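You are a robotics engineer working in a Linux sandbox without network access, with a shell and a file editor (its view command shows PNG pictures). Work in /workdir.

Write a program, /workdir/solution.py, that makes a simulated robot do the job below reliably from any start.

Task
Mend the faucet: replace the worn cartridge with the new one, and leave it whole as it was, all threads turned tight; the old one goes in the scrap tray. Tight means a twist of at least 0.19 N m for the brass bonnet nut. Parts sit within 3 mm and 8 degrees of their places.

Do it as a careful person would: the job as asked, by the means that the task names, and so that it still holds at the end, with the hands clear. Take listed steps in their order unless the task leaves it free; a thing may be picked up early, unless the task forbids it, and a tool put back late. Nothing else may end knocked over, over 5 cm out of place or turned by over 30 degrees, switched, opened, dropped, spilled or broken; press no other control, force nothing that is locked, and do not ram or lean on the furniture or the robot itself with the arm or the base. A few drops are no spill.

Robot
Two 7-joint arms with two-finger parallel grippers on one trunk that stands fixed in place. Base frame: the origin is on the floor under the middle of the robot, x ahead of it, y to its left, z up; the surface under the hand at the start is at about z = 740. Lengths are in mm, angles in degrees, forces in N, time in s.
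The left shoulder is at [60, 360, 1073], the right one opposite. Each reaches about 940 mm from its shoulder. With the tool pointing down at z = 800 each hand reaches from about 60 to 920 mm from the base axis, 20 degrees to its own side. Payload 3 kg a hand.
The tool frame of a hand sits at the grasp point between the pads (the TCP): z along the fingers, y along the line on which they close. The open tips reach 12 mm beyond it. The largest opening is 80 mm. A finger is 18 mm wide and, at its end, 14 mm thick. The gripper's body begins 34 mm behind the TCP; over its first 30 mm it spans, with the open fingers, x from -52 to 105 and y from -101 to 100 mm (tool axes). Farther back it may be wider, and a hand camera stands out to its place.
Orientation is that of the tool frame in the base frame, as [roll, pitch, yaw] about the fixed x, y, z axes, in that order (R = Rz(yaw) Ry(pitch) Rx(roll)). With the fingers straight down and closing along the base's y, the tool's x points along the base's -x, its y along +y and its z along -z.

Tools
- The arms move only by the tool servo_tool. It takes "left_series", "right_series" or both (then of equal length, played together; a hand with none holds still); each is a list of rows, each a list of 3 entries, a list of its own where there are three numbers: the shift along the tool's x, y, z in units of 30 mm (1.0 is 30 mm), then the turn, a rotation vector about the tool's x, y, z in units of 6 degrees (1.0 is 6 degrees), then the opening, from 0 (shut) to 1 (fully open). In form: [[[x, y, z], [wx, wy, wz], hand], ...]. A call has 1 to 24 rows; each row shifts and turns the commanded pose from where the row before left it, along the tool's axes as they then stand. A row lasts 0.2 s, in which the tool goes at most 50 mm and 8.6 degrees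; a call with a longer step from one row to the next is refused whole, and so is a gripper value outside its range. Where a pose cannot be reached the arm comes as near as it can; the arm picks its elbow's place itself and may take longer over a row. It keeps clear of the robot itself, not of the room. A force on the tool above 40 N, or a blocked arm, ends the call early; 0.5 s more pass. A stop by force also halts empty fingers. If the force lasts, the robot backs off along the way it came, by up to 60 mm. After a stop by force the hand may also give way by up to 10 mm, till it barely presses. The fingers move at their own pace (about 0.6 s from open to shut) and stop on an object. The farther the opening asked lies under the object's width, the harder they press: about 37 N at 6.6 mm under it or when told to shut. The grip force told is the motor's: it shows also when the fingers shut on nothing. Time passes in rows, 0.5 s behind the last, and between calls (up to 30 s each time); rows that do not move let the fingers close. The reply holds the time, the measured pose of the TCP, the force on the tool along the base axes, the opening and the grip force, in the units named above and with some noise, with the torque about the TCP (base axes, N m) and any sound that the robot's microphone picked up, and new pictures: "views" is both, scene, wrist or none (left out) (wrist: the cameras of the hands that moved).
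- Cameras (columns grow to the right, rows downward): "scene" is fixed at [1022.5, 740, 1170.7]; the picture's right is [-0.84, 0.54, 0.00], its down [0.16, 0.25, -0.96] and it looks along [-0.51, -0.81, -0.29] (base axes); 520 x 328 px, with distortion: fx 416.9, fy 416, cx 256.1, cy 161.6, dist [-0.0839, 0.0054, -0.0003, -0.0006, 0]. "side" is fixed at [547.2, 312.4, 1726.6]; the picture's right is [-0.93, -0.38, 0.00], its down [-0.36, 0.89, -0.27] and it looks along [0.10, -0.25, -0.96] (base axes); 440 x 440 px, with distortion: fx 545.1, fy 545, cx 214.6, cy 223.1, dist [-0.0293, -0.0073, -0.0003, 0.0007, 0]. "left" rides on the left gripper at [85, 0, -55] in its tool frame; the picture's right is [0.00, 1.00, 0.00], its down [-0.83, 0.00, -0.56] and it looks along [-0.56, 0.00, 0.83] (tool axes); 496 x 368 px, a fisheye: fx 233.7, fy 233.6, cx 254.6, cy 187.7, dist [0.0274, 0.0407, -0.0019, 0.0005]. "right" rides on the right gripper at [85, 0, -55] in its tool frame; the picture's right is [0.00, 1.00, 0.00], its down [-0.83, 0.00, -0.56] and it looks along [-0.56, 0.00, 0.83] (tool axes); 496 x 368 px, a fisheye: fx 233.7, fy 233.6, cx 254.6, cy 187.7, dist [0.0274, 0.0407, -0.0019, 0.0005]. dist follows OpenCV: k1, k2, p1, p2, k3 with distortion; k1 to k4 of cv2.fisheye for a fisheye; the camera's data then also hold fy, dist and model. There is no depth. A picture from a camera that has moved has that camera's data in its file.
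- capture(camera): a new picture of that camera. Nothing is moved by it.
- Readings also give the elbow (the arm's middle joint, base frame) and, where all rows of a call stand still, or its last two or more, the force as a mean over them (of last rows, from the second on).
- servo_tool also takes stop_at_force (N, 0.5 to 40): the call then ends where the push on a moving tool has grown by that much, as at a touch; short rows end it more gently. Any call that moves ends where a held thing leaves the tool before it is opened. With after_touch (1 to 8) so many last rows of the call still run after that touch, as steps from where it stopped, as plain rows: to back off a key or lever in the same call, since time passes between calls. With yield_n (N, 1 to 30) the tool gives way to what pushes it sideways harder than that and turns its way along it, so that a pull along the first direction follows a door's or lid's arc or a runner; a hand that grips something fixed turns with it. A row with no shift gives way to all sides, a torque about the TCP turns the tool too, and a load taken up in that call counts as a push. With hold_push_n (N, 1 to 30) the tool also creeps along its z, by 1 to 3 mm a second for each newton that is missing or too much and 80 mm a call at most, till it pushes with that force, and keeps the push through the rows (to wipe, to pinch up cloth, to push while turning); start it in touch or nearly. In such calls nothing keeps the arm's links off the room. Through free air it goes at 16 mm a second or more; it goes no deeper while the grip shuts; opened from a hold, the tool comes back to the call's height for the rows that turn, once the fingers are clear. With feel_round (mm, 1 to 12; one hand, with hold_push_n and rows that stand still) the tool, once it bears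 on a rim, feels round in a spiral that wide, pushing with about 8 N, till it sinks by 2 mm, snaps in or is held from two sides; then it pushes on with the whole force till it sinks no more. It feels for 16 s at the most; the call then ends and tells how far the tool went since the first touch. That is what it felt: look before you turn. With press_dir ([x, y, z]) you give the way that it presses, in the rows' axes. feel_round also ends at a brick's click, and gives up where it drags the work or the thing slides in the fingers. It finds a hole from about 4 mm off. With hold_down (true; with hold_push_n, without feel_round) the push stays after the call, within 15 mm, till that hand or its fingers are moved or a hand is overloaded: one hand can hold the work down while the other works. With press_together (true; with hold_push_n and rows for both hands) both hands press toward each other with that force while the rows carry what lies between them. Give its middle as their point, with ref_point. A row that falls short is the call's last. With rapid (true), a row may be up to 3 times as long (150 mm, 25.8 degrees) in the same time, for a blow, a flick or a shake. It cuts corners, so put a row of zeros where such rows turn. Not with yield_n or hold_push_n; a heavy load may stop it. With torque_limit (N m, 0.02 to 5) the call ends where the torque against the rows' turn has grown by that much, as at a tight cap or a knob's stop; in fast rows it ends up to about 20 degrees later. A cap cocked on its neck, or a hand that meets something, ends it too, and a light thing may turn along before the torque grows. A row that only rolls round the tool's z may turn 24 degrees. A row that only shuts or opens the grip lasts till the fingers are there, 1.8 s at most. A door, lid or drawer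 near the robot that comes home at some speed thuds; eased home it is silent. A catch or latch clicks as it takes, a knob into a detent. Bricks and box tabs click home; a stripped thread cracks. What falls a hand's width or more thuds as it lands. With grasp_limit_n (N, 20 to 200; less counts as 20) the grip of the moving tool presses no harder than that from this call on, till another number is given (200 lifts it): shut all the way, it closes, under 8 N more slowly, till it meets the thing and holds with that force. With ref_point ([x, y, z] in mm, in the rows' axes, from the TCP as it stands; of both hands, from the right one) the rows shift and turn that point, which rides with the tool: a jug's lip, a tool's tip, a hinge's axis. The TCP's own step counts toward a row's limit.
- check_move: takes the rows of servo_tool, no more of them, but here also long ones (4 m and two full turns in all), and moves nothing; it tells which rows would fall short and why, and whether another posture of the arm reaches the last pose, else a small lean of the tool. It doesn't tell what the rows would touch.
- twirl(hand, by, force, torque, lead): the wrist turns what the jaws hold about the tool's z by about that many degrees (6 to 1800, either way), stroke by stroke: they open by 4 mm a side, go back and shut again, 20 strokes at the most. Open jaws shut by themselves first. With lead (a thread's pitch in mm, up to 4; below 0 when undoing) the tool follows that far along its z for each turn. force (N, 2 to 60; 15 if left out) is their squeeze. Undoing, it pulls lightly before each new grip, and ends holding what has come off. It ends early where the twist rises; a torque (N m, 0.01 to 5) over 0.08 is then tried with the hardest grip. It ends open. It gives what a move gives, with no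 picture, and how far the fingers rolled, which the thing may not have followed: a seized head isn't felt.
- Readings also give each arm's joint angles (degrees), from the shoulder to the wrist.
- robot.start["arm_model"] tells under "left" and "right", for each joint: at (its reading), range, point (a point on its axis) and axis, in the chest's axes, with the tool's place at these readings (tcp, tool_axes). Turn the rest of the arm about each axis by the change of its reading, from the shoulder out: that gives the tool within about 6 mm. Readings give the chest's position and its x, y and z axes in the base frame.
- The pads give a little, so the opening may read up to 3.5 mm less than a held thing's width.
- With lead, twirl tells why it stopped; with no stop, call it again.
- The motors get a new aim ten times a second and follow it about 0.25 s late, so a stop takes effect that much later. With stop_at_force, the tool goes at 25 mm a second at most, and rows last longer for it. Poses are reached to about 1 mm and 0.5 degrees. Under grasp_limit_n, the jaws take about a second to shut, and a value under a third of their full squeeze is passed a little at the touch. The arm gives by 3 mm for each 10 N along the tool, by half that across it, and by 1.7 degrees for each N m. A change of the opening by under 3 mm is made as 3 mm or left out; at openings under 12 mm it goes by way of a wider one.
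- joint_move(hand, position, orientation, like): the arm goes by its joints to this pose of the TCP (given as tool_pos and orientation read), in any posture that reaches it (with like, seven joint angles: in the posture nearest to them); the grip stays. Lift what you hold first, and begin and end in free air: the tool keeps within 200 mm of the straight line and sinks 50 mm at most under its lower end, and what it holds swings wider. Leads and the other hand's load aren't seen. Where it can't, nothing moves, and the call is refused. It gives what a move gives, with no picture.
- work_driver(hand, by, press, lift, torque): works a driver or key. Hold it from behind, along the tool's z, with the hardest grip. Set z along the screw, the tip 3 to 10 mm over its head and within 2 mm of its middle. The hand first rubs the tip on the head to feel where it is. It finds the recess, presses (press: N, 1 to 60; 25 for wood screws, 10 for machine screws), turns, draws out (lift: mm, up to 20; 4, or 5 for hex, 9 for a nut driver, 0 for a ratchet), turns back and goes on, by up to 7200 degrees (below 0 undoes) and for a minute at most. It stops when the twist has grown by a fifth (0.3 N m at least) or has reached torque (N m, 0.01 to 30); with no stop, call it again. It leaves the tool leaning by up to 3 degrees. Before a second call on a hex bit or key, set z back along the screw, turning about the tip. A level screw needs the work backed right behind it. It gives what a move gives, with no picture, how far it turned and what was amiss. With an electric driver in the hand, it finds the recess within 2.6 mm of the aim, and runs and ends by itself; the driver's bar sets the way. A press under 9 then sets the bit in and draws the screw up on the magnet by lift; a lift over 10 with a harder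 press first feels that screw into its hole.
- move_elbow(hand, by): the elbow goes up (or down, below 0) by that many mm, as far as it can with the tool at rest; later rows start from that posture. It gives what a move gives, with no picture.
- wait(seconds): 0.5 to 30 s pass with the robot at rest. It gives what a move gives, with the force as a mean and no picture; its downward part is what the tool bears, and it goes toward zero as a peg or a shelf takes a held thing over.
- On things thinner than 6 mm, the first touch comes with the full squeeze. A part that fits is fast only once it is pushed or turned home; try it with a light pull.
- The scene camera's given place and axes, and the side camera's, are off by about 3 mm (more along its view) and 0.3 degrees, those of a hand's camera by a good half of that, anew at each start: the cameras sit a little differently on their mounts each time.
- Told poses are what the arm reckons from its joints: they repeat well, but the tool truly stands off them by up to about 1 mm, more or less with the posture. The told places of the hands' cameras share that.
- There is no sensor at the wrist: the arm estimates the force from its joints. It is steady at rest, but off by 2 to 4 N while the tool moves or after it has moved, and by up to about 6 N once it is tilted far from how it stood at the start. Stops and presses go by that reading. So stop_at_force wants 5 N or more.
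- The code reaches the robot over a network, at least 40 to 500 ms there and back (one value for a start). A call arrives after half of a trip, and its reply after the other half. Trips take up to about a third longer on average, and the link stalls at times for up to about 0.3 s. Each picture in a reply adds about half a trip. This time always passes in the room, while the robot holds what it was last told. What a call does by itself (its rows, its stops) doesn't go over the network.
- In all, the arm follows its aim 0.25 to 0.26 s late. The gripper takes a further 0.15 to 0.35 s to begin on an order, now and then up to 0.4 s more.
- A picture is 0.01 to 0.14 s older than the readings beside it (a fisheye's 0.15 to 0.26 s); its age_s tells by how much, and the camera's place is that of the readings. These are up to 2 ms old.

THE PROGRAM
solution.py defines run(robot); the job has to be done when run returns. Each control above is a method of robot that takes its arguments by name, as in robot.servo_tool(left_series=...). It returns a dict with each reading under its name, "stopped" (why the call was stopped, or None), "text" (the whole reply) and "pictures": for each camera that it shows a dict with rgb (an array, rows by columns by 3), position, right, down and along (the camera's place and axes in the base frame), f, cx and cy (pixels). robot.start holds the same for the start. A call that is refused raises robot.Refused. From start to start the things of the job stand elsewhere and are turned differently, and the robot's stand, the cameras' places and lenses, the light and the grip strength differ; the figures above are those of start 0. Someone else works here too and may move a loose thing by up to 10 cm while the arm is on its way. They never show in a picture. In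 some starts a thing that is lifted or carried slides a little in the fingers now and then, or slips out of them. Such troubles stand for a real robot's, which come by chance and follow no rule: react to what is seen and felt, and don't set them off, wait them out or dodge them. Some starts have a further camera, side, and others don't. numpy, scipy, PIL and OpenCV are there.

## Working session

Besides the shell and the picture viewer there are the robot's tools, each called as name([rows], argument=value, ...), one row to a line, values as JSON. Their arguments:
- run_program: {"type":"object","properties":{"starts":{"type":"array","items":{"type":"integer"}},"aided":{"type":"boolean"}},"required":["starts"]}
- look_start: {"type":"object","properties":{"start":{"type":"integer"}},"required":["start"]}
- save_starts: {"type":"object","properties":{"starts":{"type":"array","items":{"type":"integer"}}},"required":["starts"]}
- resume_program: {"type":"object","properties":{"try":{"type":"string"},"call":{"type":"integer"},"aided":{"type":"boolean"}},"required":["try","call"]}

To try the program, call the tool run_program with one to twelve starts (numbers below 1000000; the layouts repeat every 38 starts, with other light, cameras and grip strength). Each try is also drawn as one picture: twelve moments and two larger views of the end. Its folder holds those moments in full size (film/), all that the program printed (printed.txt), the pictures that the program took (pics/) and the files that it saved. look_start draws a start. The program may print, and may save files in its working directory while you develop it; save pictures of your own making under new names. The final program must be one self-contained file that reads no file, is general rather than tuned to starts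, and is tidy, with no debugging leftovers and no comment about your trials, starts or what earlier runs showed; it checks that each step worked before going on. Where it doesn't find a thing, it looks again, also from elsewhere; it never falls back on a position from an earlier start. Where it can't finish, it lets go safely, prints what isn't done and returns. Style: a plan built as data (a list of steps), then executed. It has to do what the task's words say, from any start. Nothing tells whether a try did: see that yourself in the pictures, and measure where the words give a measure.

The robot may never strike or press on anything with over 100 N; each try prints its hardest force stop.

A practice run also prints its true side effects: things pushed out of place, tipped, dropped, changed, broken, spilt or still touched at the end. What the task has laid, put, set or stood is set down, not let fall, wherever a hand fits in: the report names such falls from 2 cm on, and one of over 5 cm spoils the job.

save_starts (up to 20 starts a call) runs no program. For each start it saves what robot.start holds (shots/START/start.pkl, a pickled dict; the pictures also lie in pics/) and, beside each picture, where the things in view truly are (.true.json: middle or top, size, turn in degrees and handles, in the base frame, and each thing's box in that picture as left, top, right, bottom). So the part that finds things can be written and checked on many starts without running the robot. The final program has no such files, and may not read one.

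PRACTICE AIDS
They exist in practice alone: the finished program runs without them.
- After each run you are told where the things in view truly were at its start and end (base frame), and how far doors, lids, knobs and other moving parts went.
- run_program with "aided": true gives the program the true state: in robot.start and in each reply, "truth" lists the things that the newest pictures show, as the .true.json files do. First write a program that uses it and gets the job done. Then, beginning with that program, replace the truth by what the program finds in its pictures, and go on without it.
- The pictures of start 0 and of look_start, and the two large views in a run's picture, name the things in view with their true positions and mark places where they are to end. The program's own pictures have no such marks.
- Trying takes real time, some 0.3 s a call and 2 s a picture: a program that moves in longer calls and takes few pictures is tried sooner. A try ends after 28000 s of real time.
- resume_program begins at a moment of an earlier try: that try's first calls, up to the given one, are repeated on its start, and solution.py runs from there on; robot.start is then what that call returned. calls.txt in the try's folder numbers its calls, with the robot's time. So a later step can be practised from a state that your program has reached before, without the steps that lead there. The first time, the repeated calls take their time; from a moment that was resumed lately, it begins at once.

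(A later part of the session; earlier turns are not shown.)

```bash
cd /workdir; sed -n 520,1040p dev/core.py
```

```text
    near = span(points - point) < search
    strength = contrast[near].max()
    if strength < (0.03 if colour == "grey" else 0.045):
        return None
    mark = np.average(points[near], 0, np.maximum(contrast[near] - 0.8 * strength, 0))
    if colour == "grey" and picture.sample(picture.features[colour], mark + circle(8, 0, 32)[None]).max() > -0.27:
        return None
    return mark


def measure_faucet(pictures, rough):
    """The faucet's exact place and the camera's mount, from the marks seen all round."""
    marks = [(colour, np.add(dot, LEVER.seat * UP)) for colour, dot in DOTS.items()]
    marks += [("grey", np.array(screw)) for screw in SCREWS]
    spread = np.array([2, 2, 2, 0.17, 0.17, 0.17, 10, 10, 5, 0.7, 0.5, 0.5])

    def faucet(x):
        return Place(rough.foot + [x[6], x[7], 0], rough.yaw + x[8])

    def where(x, colour, point):
        return placed(point + (colour != "grey") * x[9:], faucet(x))

    def misses(x):
        for picture in pictures:
            picture.remount(x[:6])
        return np.concatenate([(p.project(where(x, *mark)) - pixel) / 0.3 for p, mark, pixel in seen] + [x / spread])

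    x = np.zeros(12)
    for search in (8, 3):
        seen = [(p, mark, find_mark(p, mark[0], where(x, *mark), search)) for p, mark in product(pictures, marks)]
        seen = [(p, mark, p.project(point)) for p, mark, point in seen if point is not None]
        x = least_squares(misses, x, loss="soft_l1").x
        close = np.linalg.norm(misses(x)[:-12].reshape(-1, 2), axis=1) < 4
    if close.sum() < 12 or close.mean() < 0.7:
        raise Mishap("the marks on the faucet don't agree")
    return faucet(x), x[:6]


def find_free_bench(pictures, centre):
    """Points of the bench, the room of the bench's own colour around each, and how far each is from the edge."""
    pitch = 3.0
    points = grid(at_height(centre, BENCH_Z), 420, pitch)
    near, (votes, views) = np.abs(span(points - centre) - 120) < 40, np.zeros((2, *points.shape[:2]))
    for picture in pictures:
        tint, seen = picture.sample(picture.tint, points), picture.sample(picture.clear, points) > 0.9
        wood = seen & near & has_colour(tint, WOOD)
        if wood.sum() > 100:
            votes += seen & (np.abs(tint - np.median(tint[wood], 0) - [0, 0.01]) < [0.08, 0.1]).all(2)
            views += seen
    patches = cv2.connectedComponents(cv2.medianBlur(np.uint8((votes > 0.6 * views) & (views > 1)), 5))[1]
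    if not patches[near].any():
        raise Mishap("no free bench is to be seen")
    free = np.uint8(patches == np.bincount(patches[near & (patches > 0)]).argmax())

    def depth(mask):
        return cv2.distanceTransform(np.pad(mask, 1), cv2.DIST_L2, 5)[1:-1, 1:-1] * pitch

    bench = cv2.fillConvexPoly(np.zeros_like(free), cv2.convexHull(cv2.findNonZero(free)), 1)
    return points[::4, ::4].reshape(-1, 3), depth(free)[::4, ::4].ravel(), depth(bench)[::4, ::4].ravel()


def find_leaflet(pictures, centre):
    """A point of the leaflet's sloping face and its normal, from its print; None if there is none."""
    sift, views, cloud = cv2.SIFT_create(contrastThreshold=0.015), [], [np.zeros((0, 3))]
    for picture in pictures:
        keys, looks = sift.detectAndCompute(cv2.cvtColor(picture.rgb, cv2.COLOR_RGB2GRAY), np.uint8(picture.clear))
        if len(keys) > 1:
            views.append((picture.place, picture.rays(cv2.KeyPoint_convert(keys)), looks))
    for (eye_a, rays_a, looks_a), (eye_b, rays_b, looks_b) in combinations(views, 2):
        pairs = [best for best, second in cv2.BFMatcher().knnMatch(looks_a, looks_b, 2)
                 if best.distance < 0.8 * second.distance]
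        a, b = rays_a[[pair.queryIdx for pair in pairs]], rays_b[[pair.trainIdx for pair in pairs]]
        normal = np.cross(a, b)
        spread = (normal ** 2).sum(1) + 1e-12
        far_a, far_b = ((np.cross(eye_b - eye_a, ray) * normal).sum(1) / spread for ray in (b, a))
        on_a, on_b = eye_a + a * far_a[:, None], eye_b + b * far_b[:, None]
        cloud.append(on_a[(np.minimum(far_a, far_b) > 50) & (spread > 0.02) & (np.linalg.norm(on_a - on_b, axis=1) < 3)])
    cloud = np.concatenate(cloud)
    away = span(cloud - centre)
    cloud = cloud[(cloud[:, 2] > BENCH_Z + 30) & (cloud[:, 2] < HIGH_Z) & (away > 100) & (away < 480)]
    if len(cloud) < 20:
        return None
    a, b, c = cloud[np.random.default_rng(0).integers(len(cloud), size=(3, 2000))]
    normals = np.cross(b - a, c - a)
    normals /= np.linalg.norm(normals, axis=1, keepdims=True) + 1e-9
    on_face = np.abs(np.einsum("tpi,ti->tp", cloud - a[:, None], normals)) < 4
    face = cloud[on_face[np.argmax(on_face.sum(1) * (np.abs(np.abs(normals[:, 2]) - 0.5) < 0.2))]]
    if len(face) < 20:
        return None
    normal = np.linalg.svd(face - face.mean(0), full_matrices=False)[2][2]
    return face.mean(0), normal * np.sign(normal[2])


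# ---------------------------------------------------------------- the arm

class Arm:
    """Moves one hand to absolute poses: a position, a heading and a lean."""

    def __init__(self, robot, side):
        self.robot, self.side, self.reply = robot, side, robot.start
        self.sign = 1 if side == "left" else -1
        self.shoulder = np.add(robot.start["arm_model"][side]["point"][0], robot.start["chest position"])
        self.opening = float(self.reading("finger_gap"))
        self.aim_here()
        eye, *axes = (robot.start["pictures"][side][name] for name in CAMERA_POSE)
        self.camera = np.array([eye - self.pos, *axes]) @ self.reckoned[1]  # its pose in the tool frame
        self.mount = np.zeros(6)
        self.body_views = []  # the gripper's body, as the camera's pictures showed it
        self.idle_twists = []  # what the arm reads as a twist when there is none

    def reading(self, name):
        return np.array(self.reply[f"{self.side}_{name}"], float)

    def measured(self):
        """The position and the axes of the tool."""
        return self.reading("tool_pos"), Rotation.from_euler("xyz", self.reading("orientation"), degrees=True).as_matrix()

    def twist(self):
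        return self.reading("torque")[2] - np.median(self.idle_twists[-80:])

    def measured_pose(self):
        pos, axes = self.measured()
        rough = bearing(pos - self.shoulder) + self.sign * self.reading("joint angles")[6]
        return np.array([*pos, rough + wrap(bearing(axes[:, 1]) - 90 - rough), np.degrees(np.arcsin(-axes[2, 0]))])

    def aim_at(self, pose):
        self.pos, self.heading, self.lean = pose[:3], *pose[3:]
        self.reckoned = self.pos, tool_axes(self.heading, self.lean)  # where the rows so far put the tool

    def aim_here(self):
        self.aim_at(self.measured_pose())
        self.reckoned = self.measured()

    def mid_heading(self, pos):
        """The heading at which the wrist is in the middle of its range."""
        return bearing(pos - self.shoulder) - 45 * self.sign

    def wrist_turn(self, pos, heading):
        return wrap(heading - self.mid_heading(pos))

    def spare_reach(self, pos, axes=tool_axes(0.0)):
        wrist = np.einsum("...i,...ij->...j", pos - self.shoulder, axes) - [0, 0, WRIST]
        return 718 - np.hypot(span(wrist) - 88, wrist[..., 2])

    def nearest_reachable(self, pos, spare):
        pos = np.array(pos, float)
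        while self.spare_reach(pos) < spare:
            pos -= along(bearing(pos - self.shoulder))
        return pos

    def row_to(self, pose):
        pos, axes = self.reckoned
        self.aim_at(pose)
        spin = Rotation.from_matrix(axes.T @ self.reckoned[1]).as_rotvec(degrees=True)
        return [np.round((self.pos - pos) @ axes / 30, 6).tolist(), np.round(spin / 6, 6).tolist(), min(self.opening / 80, 1.0)]

    def servo(self, rows, **options):
        try:
            self.reply = self.robot.servo_tool(**{f"{self.side}_series": rows}, **options)
        except self.robot.Refused:
            self.aim_here()
            raise

    def move(self, pos=None, heading=None, lean=None, step=35.0, turn=7.5, rest=0, loaded=False, **options):
        """Goes in rows of at most step mm and turn degrees; tells whether a stop that was asked for ended it.

        Half of what the tool ends off its aim is made up for in the next move, unless it is loaded.
        """
        start = np.array([*self.pos, self.heading, self.lean])
        way = np.array([*(self.pos if pos is None else pos), self.heading if heading is None else heading,
                        self.lean if lean is None else lean]) - start
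        count = int(np.ceil(max(np.linalg.norm(way[:3]) / step, np.linalg.norm(way[3:]) / turn, 1)))
        poses = start + way * np.minimum(np.arange(1, count + rest + 1) / count, 1)[:, None]
        for some in np.split(poses, range(24, len(poses), 24)):
            self.servo([self.row_to(pose) for pose in some], **options)
            stopped = self.reply["stopped"] or "out of reach" * ("out of reach" in self.reply["text"])
            if stopped and "asked" not in stopped and not ("its limit" in stopped and "stop_at_force" in options):
                if "blocked" in stopped:
                    self.lift_elbow()
                self.aim_here()
                raise Mishap(f"the arm was stopped ({stopped})")
            if stopped:
                self.aim_at(start + way * ((self.measured_pose() - start) @ way) / (way @ way + 1e-9))
                if "now the measured one" in stopped:
                    self.reckoned = self.measured()
                return True
        if not loaded:
            self.idle_twists.append(self.reading("torque")[2])
            (pos, axes), (true_pos, true_axes) = self.reckoned, self.measured()
            self.reckoned = (pos + true_pos) / 2, Rotation.from_matrix([axes, true_axes]).mean().as_matrix()
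        return False

    def lift_elbow(self):
        """Undoes the elbow's drift to the side."""
        self.reply = self.robot.move_elbow(hand=self.side, by=200)

    def can_reach(self, pos, heading, lean):
        """Asks the robot whether the hand gets over this pose upright, leans there and comes down."""
        ghost, above = copy(self), at_height(pos, TRAVEL_Z)
        corners = np.array([[*self.pos, self.heading, self.lean], [*above, heading, 0], [*above, heading, lean],
                            [*pos, heading, lean]])
        poses = np.concatenate([np.linspace(a, b, 7)[1:] for a, b in zip(corners, corners[1:])])
        reply = self.robot.check_move(**{f"{self.side}_series": [ghost.row_to(pose) for pose in poses]})
        return "short" not in reply["text"]

    def feel_round(self, push, width):
        """Presses straight down and feels round for a hole."""
        self.servo([[*STILL, self.opening / 80]] * 2, hold_push_n=push, feel_round=width,
                   press_dir=(-UP @ self.reckoned[1]).tolist())
        self.aim_at(np.array([*self.reading("tool_pos"), self.heading, self.lean]))

    def set_jaws(self, opening):
        """Opens or shuts the jaws, and tells their gap."""
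        self.opening = opening
        for _ in range(3):
            self.servo([[*STILL, opening / 80]])
            if not self.reply["stopped"]:
                break
            self.reckoned = self.measured()
        return self.reading("finger_gap")

    def look(self):
        pos, axes = self.measured()
        data = self.robot.capture(camera=self.side)["pictures"][self.side]
        self.body_views.append(data["rgb"][-12:-4:2, 100:400:4])
        offset, *camera_axes = self.camera @ axes.T
        data = {**data, **dict(zip(CAMERA_POSE, [pos + offset, *camera_axes]))}
        return Picture(data, np.concatenate(self.body_views), self.mount)


# ---------------------------------------------------------------- the bench

def jaw_opening(part):
    return part.width + min(1.5 * part.width, 23)


def hand_shape(opening, *load):
    """For each opening, rounded boxes in the tool frame: from x, to x, half y, rounding, lower end."""
    boxes = np.array([(-8, 8, 13, 1, 12), (-8, 8, 24, 3, -6), (-32, 85, 81, 20, -34), *load], float)
    return boxes + np.reshape(opening, (-1, 1, 1)) * np.outer(np.arange(len(boxes)) < 2, [0, 0, 0.5, 0, 0])


def upright_shape(part):
    """The hand with an upright part between its open jaws."""
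    handle = HANDLE_LENGTH - part.radius if part is LEVER else 0
    return hand_shape(jaw_opening(part), (-handle, handle, 0, part.radius, part.grip))


@lru_cache(None)
def surface(part):
    """Points all over the part, about its middle."""
    points = [circle(radius, z, 24) for radius, z in dotted(np.array([*part.profile, part.profile[0]]))[:-1]]
    points += [HANDLE + [0, y, z] for y, z in product((-8, 8), (-4, 4)) if part is LEVER]
    return np.concatenate(points) - middle_height(part) * UP


def judge_grips(part, middles, axes):
    """For poses of a fallen part in the tool frame: its width, and the cost, lean and height of letting it down.

    It costs least where the part falls onto its foot, more where it comes to lie on its side.
    """
    points, leans = middles[:, None] + surface(part) @ np.swapaxes(axes, 1, 2), np.arange(-56.0, 41.0, 2.0)
    x, y, z = np.moveaxis(points, 2, 0)
    width = 2 * np.where((np.abs(x) < 11) & (z < 14), np.abs(y), 0).max(1)
    vertical = tool_axes(0.0, leans)[:, 2].T
    heights, tilts = -(points @ vertical).min(1), np.degrees(np.arccos(np.clip(axes[:, :, 2] @ vertical, -1, 1)))
    costs = np.where(tilts < part.rights, np.maximum(tilts - part.rights / 3, 0) / 3, 25 + np.abs(tilts - 85) / 3)
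    costs += heights + middles @ vertical - extent(part, middle_height(part), tilts) + np.abs(leans) / 40
    costs[(heights < hand_extent(leans)) | (z.min(1) < -30)[:, None] | (width > 76)[:, None]] = np.inf
    each, best = np.arange(len(costs)), costs.argmin(1)
    return np.column_stack([width, costs[each, best], leans[best], heights[each, best]])


def top_points(part):
    """The top of a part, as points in its own frame."""
    if part.width < part.radius:
        return np.concatenate([circle(part.radius, 38), circle(12, 49), circle(6.5, part.height)])
    handle = np.linspace([30, 0, part.height], [HANDLE_LENGTH, 0, part.height], 8 if part is LEVER else 0)
    return np.concatenate([circle(part.radius, part.height), handle + [0, 8, 0], handle - [0, 8, 0]])


class Bench:
    """Knows what stands where, and chooses hand poses that keep clear of it."""

    def __init__(self, arm, faucet, tray, pictures):
        self.arm, self.faucet, self.tray = arm, faucet, tray
        self.spots, self.room, self.inland = find_free_bench(pictures, faucet.foot)
        self.leaflet = find_leaflet(pictures, faucet.foot)
        self.places = {part: self.seat(part) for part in (LEVER, DOME, NUT, RING, WORN)}
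        self.failed = []  # the headings of grasps that came to nothing

    def seat(self, part):
        return Place(at_height(self.faucet.foot, part.seat), self.faucet.yaw)

    def on_faucet(self, part):
        return part in self.places and span(self.places[part].foot - self.faucet.foot) < 15

    def in_tray(self, part):
        return part in self.places and inside(self.places[part].foot, self.tray, TRAY_HALF)

    def level(self, points):
        """The points on the bench, the tray's floor or the faucet's plate under these."""
        z = np.select([inside(points, self.faucet, PLATE_HALF), inside(points, self.tray, TRAY_HALF)], [PLATE_Z, TRAY_Z], BENCH_Z)
        return points * [1, 1, 0] + z[..., None] * UP

    def ground(self, part, centre, half, pitch, but=()):
        """Points around centre on which the part could rest."""
        points = self.level(grid(centre, half, pitch))
        others = [self.faucet.foot, *but] + [place.foot for other, place in self.places.items() if other is not part]
        return points[np.all([span(points - foot) > 30 for foot in others], 0)]

    def off_leaflet(self, pos):
        """The position, raised till the hand can turn there clear of the leaflet."""
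        if not self.leaflet:
            return pos
        point, normal = self.leaflet
        return at_height(pos, np.clip(pos[2] + (95 - (pos - point) @ normal) / normal[2], pos[2], HIGH_Z))

    def follow(self, picture):
        """Notes where the loose things in the picture stand; tells whether one has moved."""
        moved = False
        score, tray = find_tray([picture], self.tray.foot, 130)
        if score > max(find_tray([picture], self.tray.foot, 3, [self.tray.yaw])[0] + 0.1, 0.6):
            moved, self.tray = True, tray
        for part, place in self.places.items():
            if self.on_faucet(part) or not picture.shows(place.foot):
                continue
            score, foot = find_standing(picture, part, grid(place.foot, 6, 1.0))
            if score < FOUND:
                score, foot = find_standing(picture, part, self.ground(part, place.foot, 130, 1.5))
                if score < SURE:
                    continue
            shifted = span(foot - place.foot) > 6
            self.places[part] = Place(foot, None if shifted and part.jaw_step > 15 else place.yaw)
            moved |= shifted
        return moved

    def obstacles(self, but):
        """Points on top of all that a hand coming down could meet."""
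        ridge = SPOUT_RADIUS * np.array([[0, -1, 0], [0, -0.7, 0.7], [0, 0, 1], [0, 0.7, 0.7], [0, 1, 0]])
        fixed = [(dotted(SPOUT)[:, None] + ridge).reshape(-1, 3), circle(28, MOUTH_Z), rectangle(PLATE_HALF, PLATE_Z)]
        points = [placed(np.concatenate(fixed), self.faucet), placed(rectangle(TRAY_HALF - 2, TRAY_HEIGHT), self.tray)]
        points += [placed(top_points(part), Place(place.foot, place.yaw or 0.0))
                   for part, place in self.places.items() if part is not but]
        return np.concatenate(points)

    def clearance(self, part, shape, tcp, heading, lean, obstacles):
        """The least room around the shape on its way down to each pose, and in the camera's view of the part."""
        axes, shape = tool_axes(heading, lean), np.broadcast_to(shape, (len(tcp), *shape.shape[1:]))
        if np.abs(lean).max() > STEEP:
            obstacles = np.concatenate([obstacles - depth * UP for depth in (0, 30, 60)])
            obstacles = obstacles[obstacles[:, 2] > BENCH_Z]

        def room(x, y, z, back, front, half, rounding, end):
            aside = np.hypot(x - np.clip(x, back, front), y - np.clip(y, -half, half)) - rounding
            return np.maximum(aside, z - end).min(1)

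        def least_room(tcp, axes, shape):
            local = np.moveaxis((obstacles - tcp[:, None]) @ axes, 2, 0)
            in_view = np.maximum(room(*local, 0, 45, 0, part.radius, part.grip - 28) + 12, 4)
            return np.min([room(*local, *box) for box in np.moveaxis(shape, 0, 2)[..., None]] + [in_view], 0)

        least = in_batches(least_room, tcp, axes, shape, size=1000)
        if self.leaflet:
            point, normal = self.leaflet
            x, y, z = (normal @ axes).T
            for back, front, half, rounding, end in [*np.moveaxis(shape, 0, 2), (0, 0, 0, 110, -200)]:
                nearest = np.minimum(back * x, front * x) - half * np.abs(y) - rounding * np.hypot(x, y) + end * z
                least = np.minimum(least, (tcp - point) @ normal + nearest)
        return least

    def best_pose(self, part, shape, tcp, heading, lean, merit, wanted):
        """Of these poses the one that is reached, has the room wanted and has the most merit."""
        arm = self.arm
        turn, axes = arm.wrist_turn(tcp, heading), tool_axes(heading, lean)
        above = tcp + way_up(heading, lean) * (TRAVEL_Z - tcp[:, 2:])
        spare = np.minimum(arm.spare_reach(tcp, axes), arm.spare_reach(above, axes))
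        spare = np.where(np.abs(lean) > STEEP, np.minimum(spare, arm.spare_reach(above)), spare)
        folded = 380 + 1.5 * np.abs(lean) - span(tcp - WRIST * axes[:, :, 2] - arm.shoulder)
        merit = merit - np.abs(turn) / 100 + np.minimum(spare, 15) / 3 - np.maximum(folded, 0) / 7
        usable = (np.abs(turn) <= WRIST_PLAY) & (spare > 0) & np.isfinite(merit)
        if not usable.any():
            raise Mishap(f"there is no place for the {part.name} within reach")
        tcp, heading, lean, merit = (a[usable] for a in (tcp, arm.mid_heading(tcp) + turn, lean, merit))
        room = self.clearance(part, shape[usable] if len(shape) > 1 else shape, tcp, heading, lean, self.obstacles(part))
        merit = np.where(room > -5, merit + np.minimum(room, wanted) + 3 * np.minimum(room - 3, 0), -np.inf)
        while np.isfinite(merit.max()):
            best = merit.argmax()
            if abs(lean[best]) < STEEP or arm.can_reach(tcp[best], heading[best], 1.08 * lean[best]):
                return tcp[best], heading[best], lean[best]
            merit[(np.abs(heading - heading[best]) < 20) & (lean / lean[best] > 0.9) & (span(tcp - tcp[best]) < 80)] = -np.inf
        raise Mishap(f"there is no room for the hand with the {part.name}")

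    def shunned(self, heading):
        return sum(np.abs(wrap(heading - failed)) < 40 for failed in self.failed)

    def grasp_pose(self, part):
        """A pose that grips the part, if possible so that it can go straight onto the faucet."""
        foot, yaw = self.places[part]
        turn, skew, lean = np.array(list(product(np.arange(0.0, 360.0, part.jaw_step),
                                                 range(-part.skew, part.skew + 1, 8), range(-24, 25, 8)))).T
        fits = np.abs(self.arm.wrist_turn(self.faucet.foot, self.faucet.yaw + turn)) <= WRIST_PLAY
        tcp = foot + part.grip * UP + np.abs(lean)[:, None] * UP * (part is RING) / 6
        heading = yaw + turn + skew
        merit = 8 * fits - 9 * self.shunned(heading) - np.abs(skew) / 4 - np.abs(lean) / 2
        return self.best_pose(part, hand_shape(jaw_opening(part)), tcp, heading, lean, merit, 15)

    def hemmed_in(self, part):
        """Whether the part's usual grips have no room, or the best of them has been tried in vain."""
        try:
            return self.shunned(self.grasp_pose(part)[1]) > 0
        except Mishap:
            return True

    def lying_grasp(self, part, pose):
        """A pose that grips a fallen part so that it can be turned toward upright, or at least moved; and its catch."""
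        spots = np.outer([*part.waists, middle_height(part)], UP)
        if part is LEVER and pose.axes[2, 2] > UPRIGHT:  # its handle and the top of its cap may be free
            spots[:2] = HANDLE[6], 20 * UP
        heading, lean, spot, back = np.array(list(product(range(0, 360, 6), range(-56, 41, 4), range(3), (3, 7, 11)))).T
        axes = tool_axes(heading, lean)
        held = np.swapaxes(axes, 1, 2) @ pose.axes
        middles = back[:, None] * UP - np.einsum("nij,nj->ni", held, spots[spot] - middle_height(part) * UP)
        tcp = pose.middle - np.einsum("nij,nj->ni", axes, middles)
        width, cost, *letting_down = in_batches(lambda *poses: judge_grips(part, *poses), middles, held, size=200).T
        askew = np.abs(np.sin(2 * np.arcsin(np.clip(held[:, 1, 2], -1, 1))))  # the jaws meet neither its wall nor its ends
        cost += 0.7 * np.maximum(width - np.where(spots[spot, 0], 0, 2 * part.radius), 0) + 25 * askew ** 2
        cost += back + np.abs(lean) / 20 + 9 * self.shunned(heading)
        cost[tcp[:, 2] < self.level(pose.middle)[2] + hand_extent(lean)] = np.inf
        grasp = self.best_pose(part, hand_shape(np.minimum(width + 16, 80)), tcp, heading, lean, -cost, 10)
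        best = np.argmin(np.linalg.norm(tcp - grasp[0], axis=1) + np.abs(wrap(heading - grasp[1])) + np.abs(lean - grasp[2]))
        return grasp, Catch(part, Pose(middles[best], held[best]), *(a[best] for a in letting_down), width[best])

    def free_spots(self, part, radius):
        """Spots near the faucet with that much free bench round them, and their merit.

        What can roll is kept away from the bench's edge.
        """
        away = span(self.spots - self.faucet.foot)
        apart = np.min([span(self.spots - place.foot) for place in self.places.values()], 0, initial=90)
        merit = 7 * np.sqrt(np.clip(self.room - radius, 0, 40)) + apart / 2 - away / 12
        merit += np.minimum(self.inland, 160) / 3 * (part is not LEVER)
        free = (self.room > radius + 10) & (away > 100) & (away < 300) & ~inside(self.spots, self.tray, TRAY_HALF)
        return self.spots[free], merit[free]

    def regrasp_merit(self, part, shape, tcp, heading, lean):
        """How well the hand comes back to each pose once a cartridge stands in the tray."""
        in_tray = placed(rectangle(TRAY_HALF - 25, TRAY_Z - BENCH_Z + WORN.height, 5), self.tray)
        obstacles = np.concatenate([self.obstacles(part), in_tray[:0 if self.in_tray(WORN) else None]])
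        room = self.clearance(part, shape, tcp, heading, np.full(len(tcp), lean), obstacles)
        return 2 * np.minimum(room - 12, 0) + np.minimum(self.arm.spare_reach(tcp, tool_axes(heading, lean)) - 10, 0)

    def parking_pose(self, hold):
        """A pose that stands the held part upright on free bench near the faucet."""
        part, shape = hold.part, upright_shape(hold.part)
        spots, merit = self.free_spots(part, part.radius)
        spot, turn = (a.ravel() for a in np.meshgrid(range(len(spots)), np.arange(-180.0, 180.0, 30.0)))
        heading = self.arm.heading + turn
        merit = merit[spot] - np.abs(turn) / 60 + self.regrasp_merit(part, shape, spots[spot] + part.grip * UP, heading, 0.0)
        tcp = spots[spot] - upright_axes(heading) @ hold.offset
        return self.best_pose(part, shape, tcp, heading, np.full(len(tcp), hold.pitch), merit, 28)

    def tipping_pose(self, catch):
        """A pose on free bench at which to let down a part that was gripped lying."""
        part, (middle, axes) = catch.part, catch.pose
        spots, merit = self.free_spots(part, middle_height(part) + 5)
        spot, heading = (a.ravel() for a in np.meshgrid(range(len(spots)), np.arange(0.0, 360.0, 20.0)))
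        tcp, merit = spots[spot] + catch.height * UP - tool_axes(heading, catch.lean) @ middle * [1, 1, 0], merit[spot]
        top, again = tool_axes(0.0, catch.lean) @ axes[:, 2], (heading, 0.0)
        if top[2] < np.cos(np.radians(part.rights)):  # it will lie, and the next grip leans toward its top
            again = (heading + bearing(top), -45.0) if top[0] > 0 else (heading + bearing(-top), 28.0)
        merit = merit + self.regrasp_merit(part, hand_shape(2 * part.radius + 16), tcp, *again) - 25 * self.shunned(heading)
        x, y, z = (middle + surface(part) @ axes.T).T
        shape = hand_shape(catch.width + 12, (x.min(), x.max(), np.abs(y).max(), 0, z.max()))
        return self.best_pose(part, shape, tcp, heading, np.full(len(tcp), catch.lean), merit, 20)

    def tray_pose(self, hold):
        """A pose that stands the held part in the tray, leaning where that is needed to reach it."""
        u, v, heading, lean = np.array(list(product(range(-28, 29, 7), range(-16, 17, 8), range(0, 360, 20),
                                                    range(-24, 25, 6))), float).T
        tilt = lean - hold.pitch
        feet = placed(np.column_stack([u, v, TRAY_Z - BENCH_Z + 17 * np.abs(np.sin(np.radians(tilt)))]), self.tray)
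        tcp = feet - upright_axes(heading, tilt) @ hold.offset
        merit = -np.abs(tilt) / 2 - np.hypot(u, v) / 10
        return self.best_pose(hold.part, upright_shape(hold.part), tcp, heading, lean, merit, 12)


# ---------------------------------------------------------------- the job

class Job:
    def __init__(self, robot):
        self.arms = [Arm(robot, side) for side in ("right", "left")]
        self.start_pictures = [Picture(data, data["rgb"]) for data in robot.start["pictures"].values()]
        self.arm = self.bench = self.hold = None
        self.missing = {}  # parts that have to be looked for, and where they were last

    # moving

    def go(self, *pose, **options):
        """Moves the working hand, and checks that it keeps its load."""
        stopped = self.arm.move(*pose, **options)
        if self.hold and not self.jaws_hold(self.hold):
            raise Mishap(f"the {self.hold.part.name} slipped out of the jaws")
        return stopped

    def jaws_hold(self, hold):
        return -2.5 < self.arm.reading("finger_gap") - hold.width < 4.5

    def over(self, z, pose=None):
        """The point at that height on the line along which the hand comes down to a pose."""
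        tcp, heading, lean = pose or (self.arm.pos, self.arm.heading, self.arm.lean)
        return tcp + way_up(heading, lean) * (z - tcp[2])

    def rise(self):
        if self.arm.pos[2] < TRAVEL_Z - 1:
            over_faucet = span(self.arm.pos - self.bench.faucet.foot) < 25
            self.go(at_height(self.arm.pos, TRAVEL_Z) if over_faucet else self.over(TRAVEL_Z))
        if abs(self.arm.lean) > STEEP:
            self.go(lean=0.0)

    def travel(self, pose):
```

```bash
cd /workdir; sed -n 1040,1557p dev/core.py
```

```text
    def travel(self, pose):
        """Goes over a pose, and leans far only there."""
        self.rise()
        if abs(pose[2]) > STEEP:
            self.go(self.over(TRAVEL_Z, pose), pose[1], 0.0)
        self.go(self.over(TRAVEL_Z, pose), *pose[1:], rest=1)

    def feel_down(self, pos, step=4.0):
        """Goes gently toward pos; tells whether something stopped the hand before it."""
        return self.go(pos, step=step, loaded=True, stop_at_force=7)

    def come_down(self, pose, z):
        """Comes down toward a pose as far as that height, which has to be free."""
        quick = GUARD_Z + (self.hold.part.grip if self.hold else 12)
        if self.arm.pos[2] > quick + 5:
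            self.go(self.over(max(quick, z), pose))
        for _ in range(2):
            if z >= quick or not self.feel_down(self.over(z, pose)):
                return
        raise Mishap("something is in the way of the hand")

    def look_from(self, pos, turn):
        pos = self.arm.nearest_reachable(pos, 2 if pos[2] < HIGH_Z else 20)
        self.go(pos, self.arm.mid_heading(pos) + turn, 0.0, rest=2)
        return self.arm.look()

    def sweep(self, turns):
        """The wrist turns in the order that begins nearest to where the wrist is."""
        now = self.arm.heading - self.arm.mid_heading(self.arm.pos)
        return turns if abs(turns[0] - now) < abs(turns[-1] - now) else turns[::-1]

    def hover(self, choose):
        """Goes over the pose that choose gives, and chooses anew if things have been moved."""
        self.rise()
        for _ in range(5):
            pose = choose()
            self.travel(pose)
            picture = self.arm.look()
            if not self.bench.follow(picture):
                return pose, picture
        raise Mishap("the things on the bench keep moving")

    # finding

    def choose_arm(self, effort):
        """Makes the arm with the least effort the working one, and takes the other out of the way."""
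        self.arm, idle = sorted(self.arms, key=effort)
        idle.move(at_height(idle.pos, max(idle.pos[2], 1100)))
        aside = at_height(idle.shoulder + [420, 0, 0], IDLE_Z)
        idle.move(aside, idle.mid_heading(aside))
        self.go(at_height(self.arm.pos, max(self.arm.pos[2], HIGH_Z)))

    def survey(self):
        centre = rough_tray(self.start_pictures)
        self.choose_arm(lambda arm: span(centre - arm.shoulder) + 30 * arm.sign)
        for shift in [np.zeros(3), *circle(150, 0, 4)]:
            pictures = [self.look_from(at_height(centre + shift, HIGH_Z), turn) for turn in self.sweep((-120, 0, 120))]
            score, faucet = find_faucet(pictures, centre + shift)
            if score > 0.06:
                break
        else:
            raise Mishap("the faucet is not to be seen")
        tray = find_tray(pictures, centre, 200)[1]
        self.choose_arm(lambda arm: max(span(faucet.foot - arm.shoulder) + 60, span(tray.foot - arm.shoulder))
                        + 2 * max(CRAMPED - span(faucet.foot - arm.shoulder), 0))
        close = [self.look_from(at_height(faucet.foot, HIGH_Z), self.sweep((-130, 130))[0])]
        close += [self.look_from(at_height(faucet.foot, TRAVEL_Z), turn) for turn in self.sweep(range(-130, 131, 52))]
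        faucet, self.arm.mount = measure_faucet(close, faucet)
        self.bench = Bench(self.arm, faucet, tray, pictures + close)
        ground = self.bench.ground(NEW, faucet.foot, 330, 2.0)
        score, foot = max((find_standing(picture, NEW, ground) for picture in close), key=lambda top: top[0])
        if score > SURE:
            self.bench.places[NEW] = Place(foot, None)
        else:
            self.missing[NEW] = faucet.foot

    def look_round(self, centre, z, back):
        """Pictures from four sides, with the hand that far back from centre."""
        self.rise()
        middle = self.arm.mid_heading(centre)
        return [self.look_from(self.bench.off_leaflet(at_height(centre, z) - back * along(middle + turn)), turn)
                for turn in self.sweep((-135, -45, 45, 135))]

    def locate(self, part):
        """The pose of a missing part: looks where it was last, then from higher up and from all round."""
        bench, last, refuted = self.bench, self.missing[part], []
        on_faucet = bench.seat(part).foot + np.arange(0.0, 60.0, 2.0)[:, None] * UP

        def find(pictures, centre, half):
            ground = np.concatenate([bench.ground(part, centre, half, 3.0, refuted), on_faucet[span(on_faucet - centre) < half]])
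            return find_lying(pictures, part, ground)

        score, pose = find(self.look_round(last, TRAVEL_Z, 45), last, 120)
        if score > FOUND and span(pose.middle - last) < 50:
            return pose
        for centre in [last, *(bench.faucet.foot + circle(150, 0, 4))]:
            pictures = None
            for _ in range(3):
                if score > GLIMPSED:
                    guess = pose.middle
                    score, pose = find(self.look_round(guess, TRAVEL_Z, 45), guess, 50)
                    if score > FOUND:
                        return pose
                    refuted.append(guess)
                pictures = pictures or self.look_round(centre, HIGH_Z, 0)
                score, pose = find(pictures, centre, 240)
                if score < GLIMPSED:
                    break
        raise Mishap(f"the {part.name} is not to be seen")

    def lose(self, part, why):
        self.missing[part] = self.bench.places.pop(part).foot
        raise Mishap(f"the {part.name} {why}")

    def sight(self, part, picture, half=8):
        """Where exactly the part's foot is, if the picture shows the part at its place."""
        place = self.bench.places[part]
        score, foot = find_standing(picture, part, grid(place.foot, half, 0.7))
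        if score < FOUND or span(foot - place.foot) > half + 1:
            return None
        if not self.bench.on_faucet(part):
            self.bench.places[part] = Place(foot, place.yaw)
        return foot

    def confirm(self, part, half):
        """Checks that the part under the hand stands within half of its place."""
        if self.sight(part, self.arm.look(), half) is None:
            self.lose(part, "is not where it should be")

    def read_yaw(self, part):
        """Finds out from above which way the lever or a cartridge is turned."""
        read, places = dot_scores if part is LEVER else rib_scores, self.bench.places
        for _ in range(3):
            before, scores = places[part].foot, []
            for picture in self.look_round(before, TRAVEL_Z, 0):
                self.bench.follow(picture)
                foot = self.sight(part, picture)
                if foot is not None:
                    scores.append(read(picture, foot, np.eye(3)))
            if not scores:
                self.lose(part, "is not where it should be")
            if span(places[part].foot - before) < 10:
                break
        places[part] = places[part]._replace(yaw=peak_yaw(sum(scores)))

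    def inspect(self, picture):
        """Measures how the held part sits in the jaws."""
        part, (tcp, axes) = self.hold.part, self.arm.measured()
        score, offset, pitch = find_held(picture, self.hold, tcp, axes)
        if score < FOUND:
            raise Mishap(f"the {part.name} sits askew in the jaws")
        part_axes = axes * [-1, 1, -1] @ upright_axes(0.0, -pitch)
        dots = dot_scores(picture, tcp + part_axes @ offset, part_axes) if part is LEVER else 0
        yaw = peak_yaw(dots) - self.arm.heading if np.any(dots) else self.hold.yaw
        self.hold = self.hold._replace(offset=offset, pitch=pitch, yaw=yaw)

    # handling

    def grip(self, part):
        """Shuts the jaws on the part at whose place the hand is."""
        yaw = self.bench.places[part].yaw - self.arm.heading
        hold = Hold(part, -part.grip * UP, self.arm.lean, 90 * np.round(yaw / 90) if part.jaw_step == 90 else yaw, part.width)
        self.arm.set_jaws(0)
        if not self.jaws_hold(hold):
            self.arm.set_jaws(jaw_opening(part))
            self.lose(part, "did not come between the jaws")
        del self.bench.places[part]
        self.hold = hold

    def release(self, foot=None):
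        """Opens the jaws on the held part, which stands on that foot or else on the faucet."""
        foot = at_height(self.bench.faucet.foot, self.held_foot()[2]) if foot is None else foot
        hold, self.hold = self.hold, None
        self.bench.places[hold.part] = Place(foot, self.arm.heading + hold.yaw)
        self.arm.set_jaws(hold.width + 16)

    def held_foot(self):
        tcp, axes = self.arm.measured()
        return tcp + axes * [-1, 1, -1] @ upright_axes(0.0, -self.hold.pitch) @ self.hold.offset

    def reach_into_faucet(self, part, heading):
        """Brings the open jaws round a part that is on the faucet."""
        arm, foot = self.arm, self.bench.places[part].foot
        self.rise()
        arm.opening = jaw_opening(part)
        self.go(at_height(foot, TRAVEL_Z), arm.mid_heading(foot), 0.0, turn=8.2)
        arm.lift_elbow()
        self.go(None, heading, turn=16)
        self.come_down((foot, heading, 0.0), foot[2] + part.grip + 6)
        self.go(foot + part.grip * UP)

    def take_from_faucet(self, part):
        arm, (foot, yaw) = self.arm, self.bench.places[part]
        turns = arm.wrist_turn(foot, yaw + np.arange(0.0, 360.0, part.jaw_step))
        self.reach_into_faucet(part, arm.mid_heading(foot) + turns[np.abs(turns).argmin()])
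        self.grip(part)
        self.go(arm.pos + 14 * UP, step=1.5, loaded=True)

    def take_from_bench(self, part):
        arm, bench = self.arm, self.bench

        def choose():
            for shifts_left in (2, 1, 0):
                if bench.places[part].yaw is None:
                    self.read_yaw(part)
                if not shifts_left or not bench.hemmed_in(part):
                    arm.opening = jaw_opening(part)
                    return bench.grasp_pose(part)
                self.shift(part)

        for _ in range(4):
            (tcp, heading, lean), _ = self.hover(choose)
            self.come_down((tcp, heading, lean), bench.places[part].foot[2] + part.height + 26)
            if not bench.follow(arm.look()):
                break
        else:
            raise Mishap("the things on the bench keep moving")
        pose = at_height(bench.places[part].foot, tcp[2]), heading, lean
        bench.failed.append(heading)
        self.go(self.over(arm.pos[2], pose))
        self.come_down(pose, tcp[2])
        self.grip(part)
        bench.failed.clear()

    def take(self, part):
        """Has the part in the jaws, clear of the bench."""
        if self.hold and self.hold.part is not part:
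            self.set_down(self.bench.parking_pose)
        if not self.hold:
            if self.bench.places[part].yaw is None and self.bench.on_faucet(part):
                self.read_yaw(part)
            if not self.bench.on_faucet(part):
                self.take_from_bench(part)
            elif part is NUT:
                self.unscrew(part)
            else:
                self.take_from_faucet(part)
        self.rise()

    def set_down(self, choose):
        """Stands the held part where choose says, and checks that it stays there."""
        part = self.hold.part
        for _ in range(3):
            before = self.hold
            pose, picture = self.hover(lambda: choose(self.hold))
            self.inspect(picture)
            if abs(self.hold.pitch - before.pitch) < 3 and np.linalg.norm(self.hold.offset - before.offset) < 3:
                break
        self.come_down(pose, pose[0][2] + 6)
        if not self.feel_down(self.over(pose[0][2] - 9, pose), step=2.0):
            self.bench.room[span(self.bench.spots - pose[0]) < 50] = 0
            raise Mishap(f"nothing bears the {part.name} there")
        self.release(self.bench.level(self.held_foot()))
        self.go(self.over(self.arm.pos[2] + 50), rest=1)
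        self.confirm(part, 12)

    def start_afresh(self, part):
        """Stands the held part on the bench, where its yaw will be read anew."""
        self.set_down(self.bench.parking_pose)
        self.bench.places[part] = self.bench.places[part]._replace(yaw=None)

    def bring_to_faucet(self, part):
        """Holds the part upright over the faucet, turned as it has to go in."""
        arm, faucet = self.arm, self.bench.faucet
        for attempt in range(6):
            self.take(part)
            turn = arm.wrist_turn(faucet.foot, faucet.yaw - self.hold.yaw)
            if part.jaw_step == 15:
                turn = np.clip(turn, -WRIST_PLAY, WRIST_PLAY)
            heading = arm.mid_heading(faucet.foot) + turn
            tcp = faucet.foot - upright_axes(heading) @ self.hold.offset
            spare = arm.spare_reach(at_height(tcp, part.seat + part.grip), tool_axes(heading, self.hold.pitch))
            if part.jaw_step == 90 and arm.reading("finger_gap") > part.width + 0.8:  # the jaws have its stem's corners
                self.start_afresh(part)
                continue
            if abs(turn) > WRIST_PLAY + 5 or abs(self.hold.pitch) > (9 if attempt < 2 else STEEP) or spare < -1:
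                self.set_down(self.bench.parking_pose)
                continue
            self.go(at_height(tcp, TRAVEL_Z), heading, self.hold.pitch, rest=1)
            self.inspect(arm.look())
            skew = wrap(faucet.yaw - self.hold.yaw - heading) * (part.jaw_step > 15)
            if abs(skew) < 8 and abs(self.hold.pitch - arm.lean) < 3:
                self.go(None, heading + skew, self.hold.pitch)
                return
        raise Mishap(f"the {part.name} does not stay straight in the jaws")

    def lower_onto_faucet(self, part):
        """Lowers the part till it rests near its seat, feeling round where it catches."""
        arm = self.arm
        self.bring_to_faucet(part)

        def tcp_for(foot_z):
            return at_height(self.bench.faucet.foot, foot_z) - upright_axes(arm.heading) @ self.hold.offset

        self.feel_down(tcp_for(part.entry + 4))
        for width in (3, 5):
            self.go(tcp_for(part.entry + 3))
            self.feel_down(tcp_for(part.seat - 6), step=2.5)
            if self.held_foot()[2] > part.seat + part.slack:
                arm.feel_round(8, width)
                self.feel_down(at_height(arm.pos, tcp_for(part.seat - 6)[2]), step=2.5)
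            if self.held_foot()[2] < part.seat + part.slack:
                return
            self.go(at_height(arm.pos, tcp_for(part.entry + 6)[2]), step=5.0)
        if part.jaw_step > 15:
            self.start_afresh(part)
        raise Mishap(f"the {part.name} does not go onto the faucet")

    def push_home(self, part):
        """Pushes the held part down, harder each time, till it is in its seat; the dome snaps in there."""
        for force, step in ((part.push, 1.2), (FIRM_PUSH, 1.5), (FIRM_PUSH, 3.0)):
            self.go(self.arm.pos - (part.slack + force / 2) * UP, step=step, loaded=True, stop_at_force=force)
            home = self.held_foot()[2] < part.seat + 2.2
            if home and (part is not DOME or "snap" in self.arm.reply["text"]):
                return
        if not home:
            raise Mishap(f"the {part.name} does not go home")

    def check_seated(self, part):
        """Lets go of the part on the faucet, and checks from above that it sits in its seat."""
        if self.hold:
            self.release()
        self.bench.places[part] = Place(self.bench.seat(part).foot, self.bench.places[part].yaw)
        self.go(at_height(self.arm.pos, min(self.arm.pos[2] + 50, TRAVEL_Z)), rest=1)
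        self.confirm(part, 2.5)

    def tip(self, part, pose):
        """Grips a fallen part, turns it toward upright as far as the bench allows and lets it down."""
        arm, bench = self.arm, self.bench
        grasp, catch = bench.lying_grasp(part, pose)
        bench.failed.append(grasp[1])
        arm.opening = opening = min(catch.width + 16, 80)
        self.travel(grasp)
        self.come_down(grasp, grasp[0][2])
        gap = arm.set_jaws(0)
        if abs(gap - catch.width) > 7:
            arm.set_jaws(opening)
        else:
            self.hold = catch._replace(width=gap)
            bench.failed.clear()
            self.let_down()

    def let_down(self):
        """Lets a part that was gripped lying settle on free bench."""
        self.rise()
        pose = self.hover(lambda: self.bench.tipping_pose(self.hold))[0]
        self.bench.failed.append(pose[1])
        self.come_down(pose, pose[0][2] + 6)
        self.feel_down(pose[0] - 5 * UP, step=1.5)
        self.bench.failed.clear()
        hold, self.hold = self.hold, None
        self.missing[hold.part] = self.arm.pos
        self.arm.set_jaws(min(hold.width + 12, 80))
        self.go(rest=5)
        self.go(self.arm.pos - 50 * self.arm.reckoned[1][:, 2], step=4.0, rest=4)

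    def stand_up(self, part):
        """Finds a missing part, and tips it over till it stands on its foot."""
        for _ in range(8):
            middle, axes = pose = self.locate(part)
            self.missing[part] = middle
            if (abs(axes[2, 2]) if part is RING else axes[2, 2]) > UPRIGHT:
                foot = middle - middle_height(part) * UP
                foot[2] = next((z for z in (BENCH_Z, TRAY_Z, PLATE_Z) if abs(z - foot[2]) < 2.5), foot[2])
                self.bench.places[part] = Place(foot, None if part.jaw_step > 15 else 0.0)
                del self.missing[part]
                return
            self.tip(part, pose)
        raise Mishap(f"the {part.name} does not stand up")

    def shift(self, part):
        """Moves a part that is hemmed in to free bench, by another grip than its usual one."""
        foot, yaw = self.bench.places.pop(part)
        self.missing[part] = foot
        self.tip(part, Pose(foot + middle_height(part) * UP, upright_axes(yaw)))
        self.stand_up(part)

    # the steps

    def recover(self):
        """Frees the hand where it has to be, and has every part that was lost standing again."""
        hold = self.hold
        if hold and not self.jaws_hold(hold):
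            self.missing[hold.part], self.hold = self.arm.pos, None
            self.arm.set_jaws(80)
        elif isinstance(hold, Catch):
            self.let_down()
        elif hold and span(self.held_foot() - self.bench.faucet.foot) < 15 and self.held_foot()[2] < hold.part.entry:
            self.release()
        for part in list(self.missing):
            self.stand_up(part)

    def lay_aside(self, part):
        if self.hold or self.bench.on_faucet(part):
            self.take(part)
            self.set_down(self.bench.parking_pose)

    def scrap(self, part):
        if not self.bench.in_tray(part):
            self.take(part)
            self.set_down(self.bench.tray_pose)

    def fit(self, part):
        self.lower_onto_faucet(part)
        if part.push:
            self.push_home(part)
        self.check_seated(part)

    def regrip(self, part, heading):
        """Turns the open jaws round the nut to that heading, and takes it again."""
        tcp = self.bench.places[part].foot + part.grip * UP
        self.go(tcp + 2 * UP, heading, turn=22)
        self.go(tcp)
        self.grip(part)

    def unscrew(self, part):
        """Turns the nut back stroke by stroke, till a light pull lifts it."""
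        arm = self.arm
        middle = arm.mid_heading(self.bench.faucet.foot)
        self.reach_into_faucet(part, middle - 125)
        self.grip(part)
        for _ in range(10):
            self.go(arm.pos + 1.5 * UP, loaded=True)
            self.go(None, middle + 125, turn=16, loaded=True, torque_limit=1.0)
            height = arm.reading("tool_pos")[2]
            self.go(arm.pos + 4.5 * UP, step=1.5, rest=1, loaded=True)
            if arm.reading("tool_pos")[2] > height + 2.5:
                return
            self.go(arm.pos - 5 * UP, loaded=True)
            self.release()
            self.regrip(part, middle - 125)
        raise Mishap("the nut does not come off")

    def ease_tight(self, last_heading):
        """Turns on in small steps while the nut resists; tells whether it took the full twist or all the jaws give."""
        twists = []
        while self.arm.heading > last_heading and (len(twists) < 3 or np.mean(twists[-4:]) > FREE_TWIST):
            self.go(None, self.arm.heading - 1.5, rest=1, loaded=True)
            twists.append(self.arm.twist())
            if twists[-1] > FULL_TWIST or np.sum(np.array(twists) > TIGHT) > 30:
                return True
        return False

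    def tighten(self, part):
        """Screws the nut down stroke by stroke, till letting go shows that it took enough twist."""
        arm = self.arm
        middle = arm.mid_heading(self.bench.faucet.foot)
        if not self.bench.on_faucet(part):
            self.put_on(part)
        self.reach_into_faucet(part, middle + 125)
        self.grip(part)
        for _ in range(10):
            self.go(arm.pos - 1.5 * UP, loaded=True)
            full = False
            while arm.heading > middle - 120 and not full:
                resisted = self.go(None, max(arm.heading - 130, middle - 125), turn=5.5, loaded=True, torque_limit=0.2)
                full = resisted and self.ease_tight(middle - WRIST_PLAY)
            twist = arm.twist()
            self.release()
            if full and twist - arm.twist() > TIGHT:
                return self.check_seated(part)
            self.regrip(part, middle + 125)
        raise Mishap("the nut does not get tight")

    def put_on(self, part):
        self.lower_onto_faucet(part)
        self.release()

    def withdraw(self):
        self.rise()
        self.go(self.arm.nearest_reachable(at_height(self.arm.pos, HIGH_Z), 30))

    def let_go_safely(self):
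        if self.hold and self.jaws_hold(self.hold):
            if isinstance(self.hold, Catch):
                self.let_down()
            else:
                self.set_down(self.bench.parking_pose)
        self.hold = None
        if self.bench:
            self.withdraw()


PLAN = [
    ("find the faucet, the tray and the new cartridge", Job.survey),
    ("take off the lever", Job.lay_aside, LEVER),
    ("take off the dome", Job.lay_aside, DOME),
    ("unscrew the nut", Job.lay_aside, NUT),
    ("take off the ring", Job.lay_aside, RING),
    ("put the worn cartridge in the tray", Job.scrap, WORN),
    ("push in the new cartridge", Job.fit, NEW),
    ("put the ring back", Job.fit, RING),
    ("put the nut back", Job.put_on, NUT),
    ("tighten the nut", Job.tighten, NUT),
    ("push the dome back on", Job.fit, DOME),
    ("push the lever back on", Job.fit, LEVER),
    ("take the hand away", Job.withdraw),
]


def run(robot):
    job = Job(robot)
    for index, (words, step, *parts) in enumerate(PLAN):
        for _ in range(5):
            try:
                job.recover()
                step(job, *parts)
                break
            except (Mishap, robot.Refused) as mishap:
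                print(f"While trying to {words}: {mishap}.")
        else:
            try:
                job.let_go_safely()
            except (Mishap, robot.Refused) as mishap:
                print(f"While letting go: {mishap}.")
            print("Not done:", "; ".join(words for words, *_ in PLAN[index:]) + ".")
            return
    print("The faucet is mended.")
```

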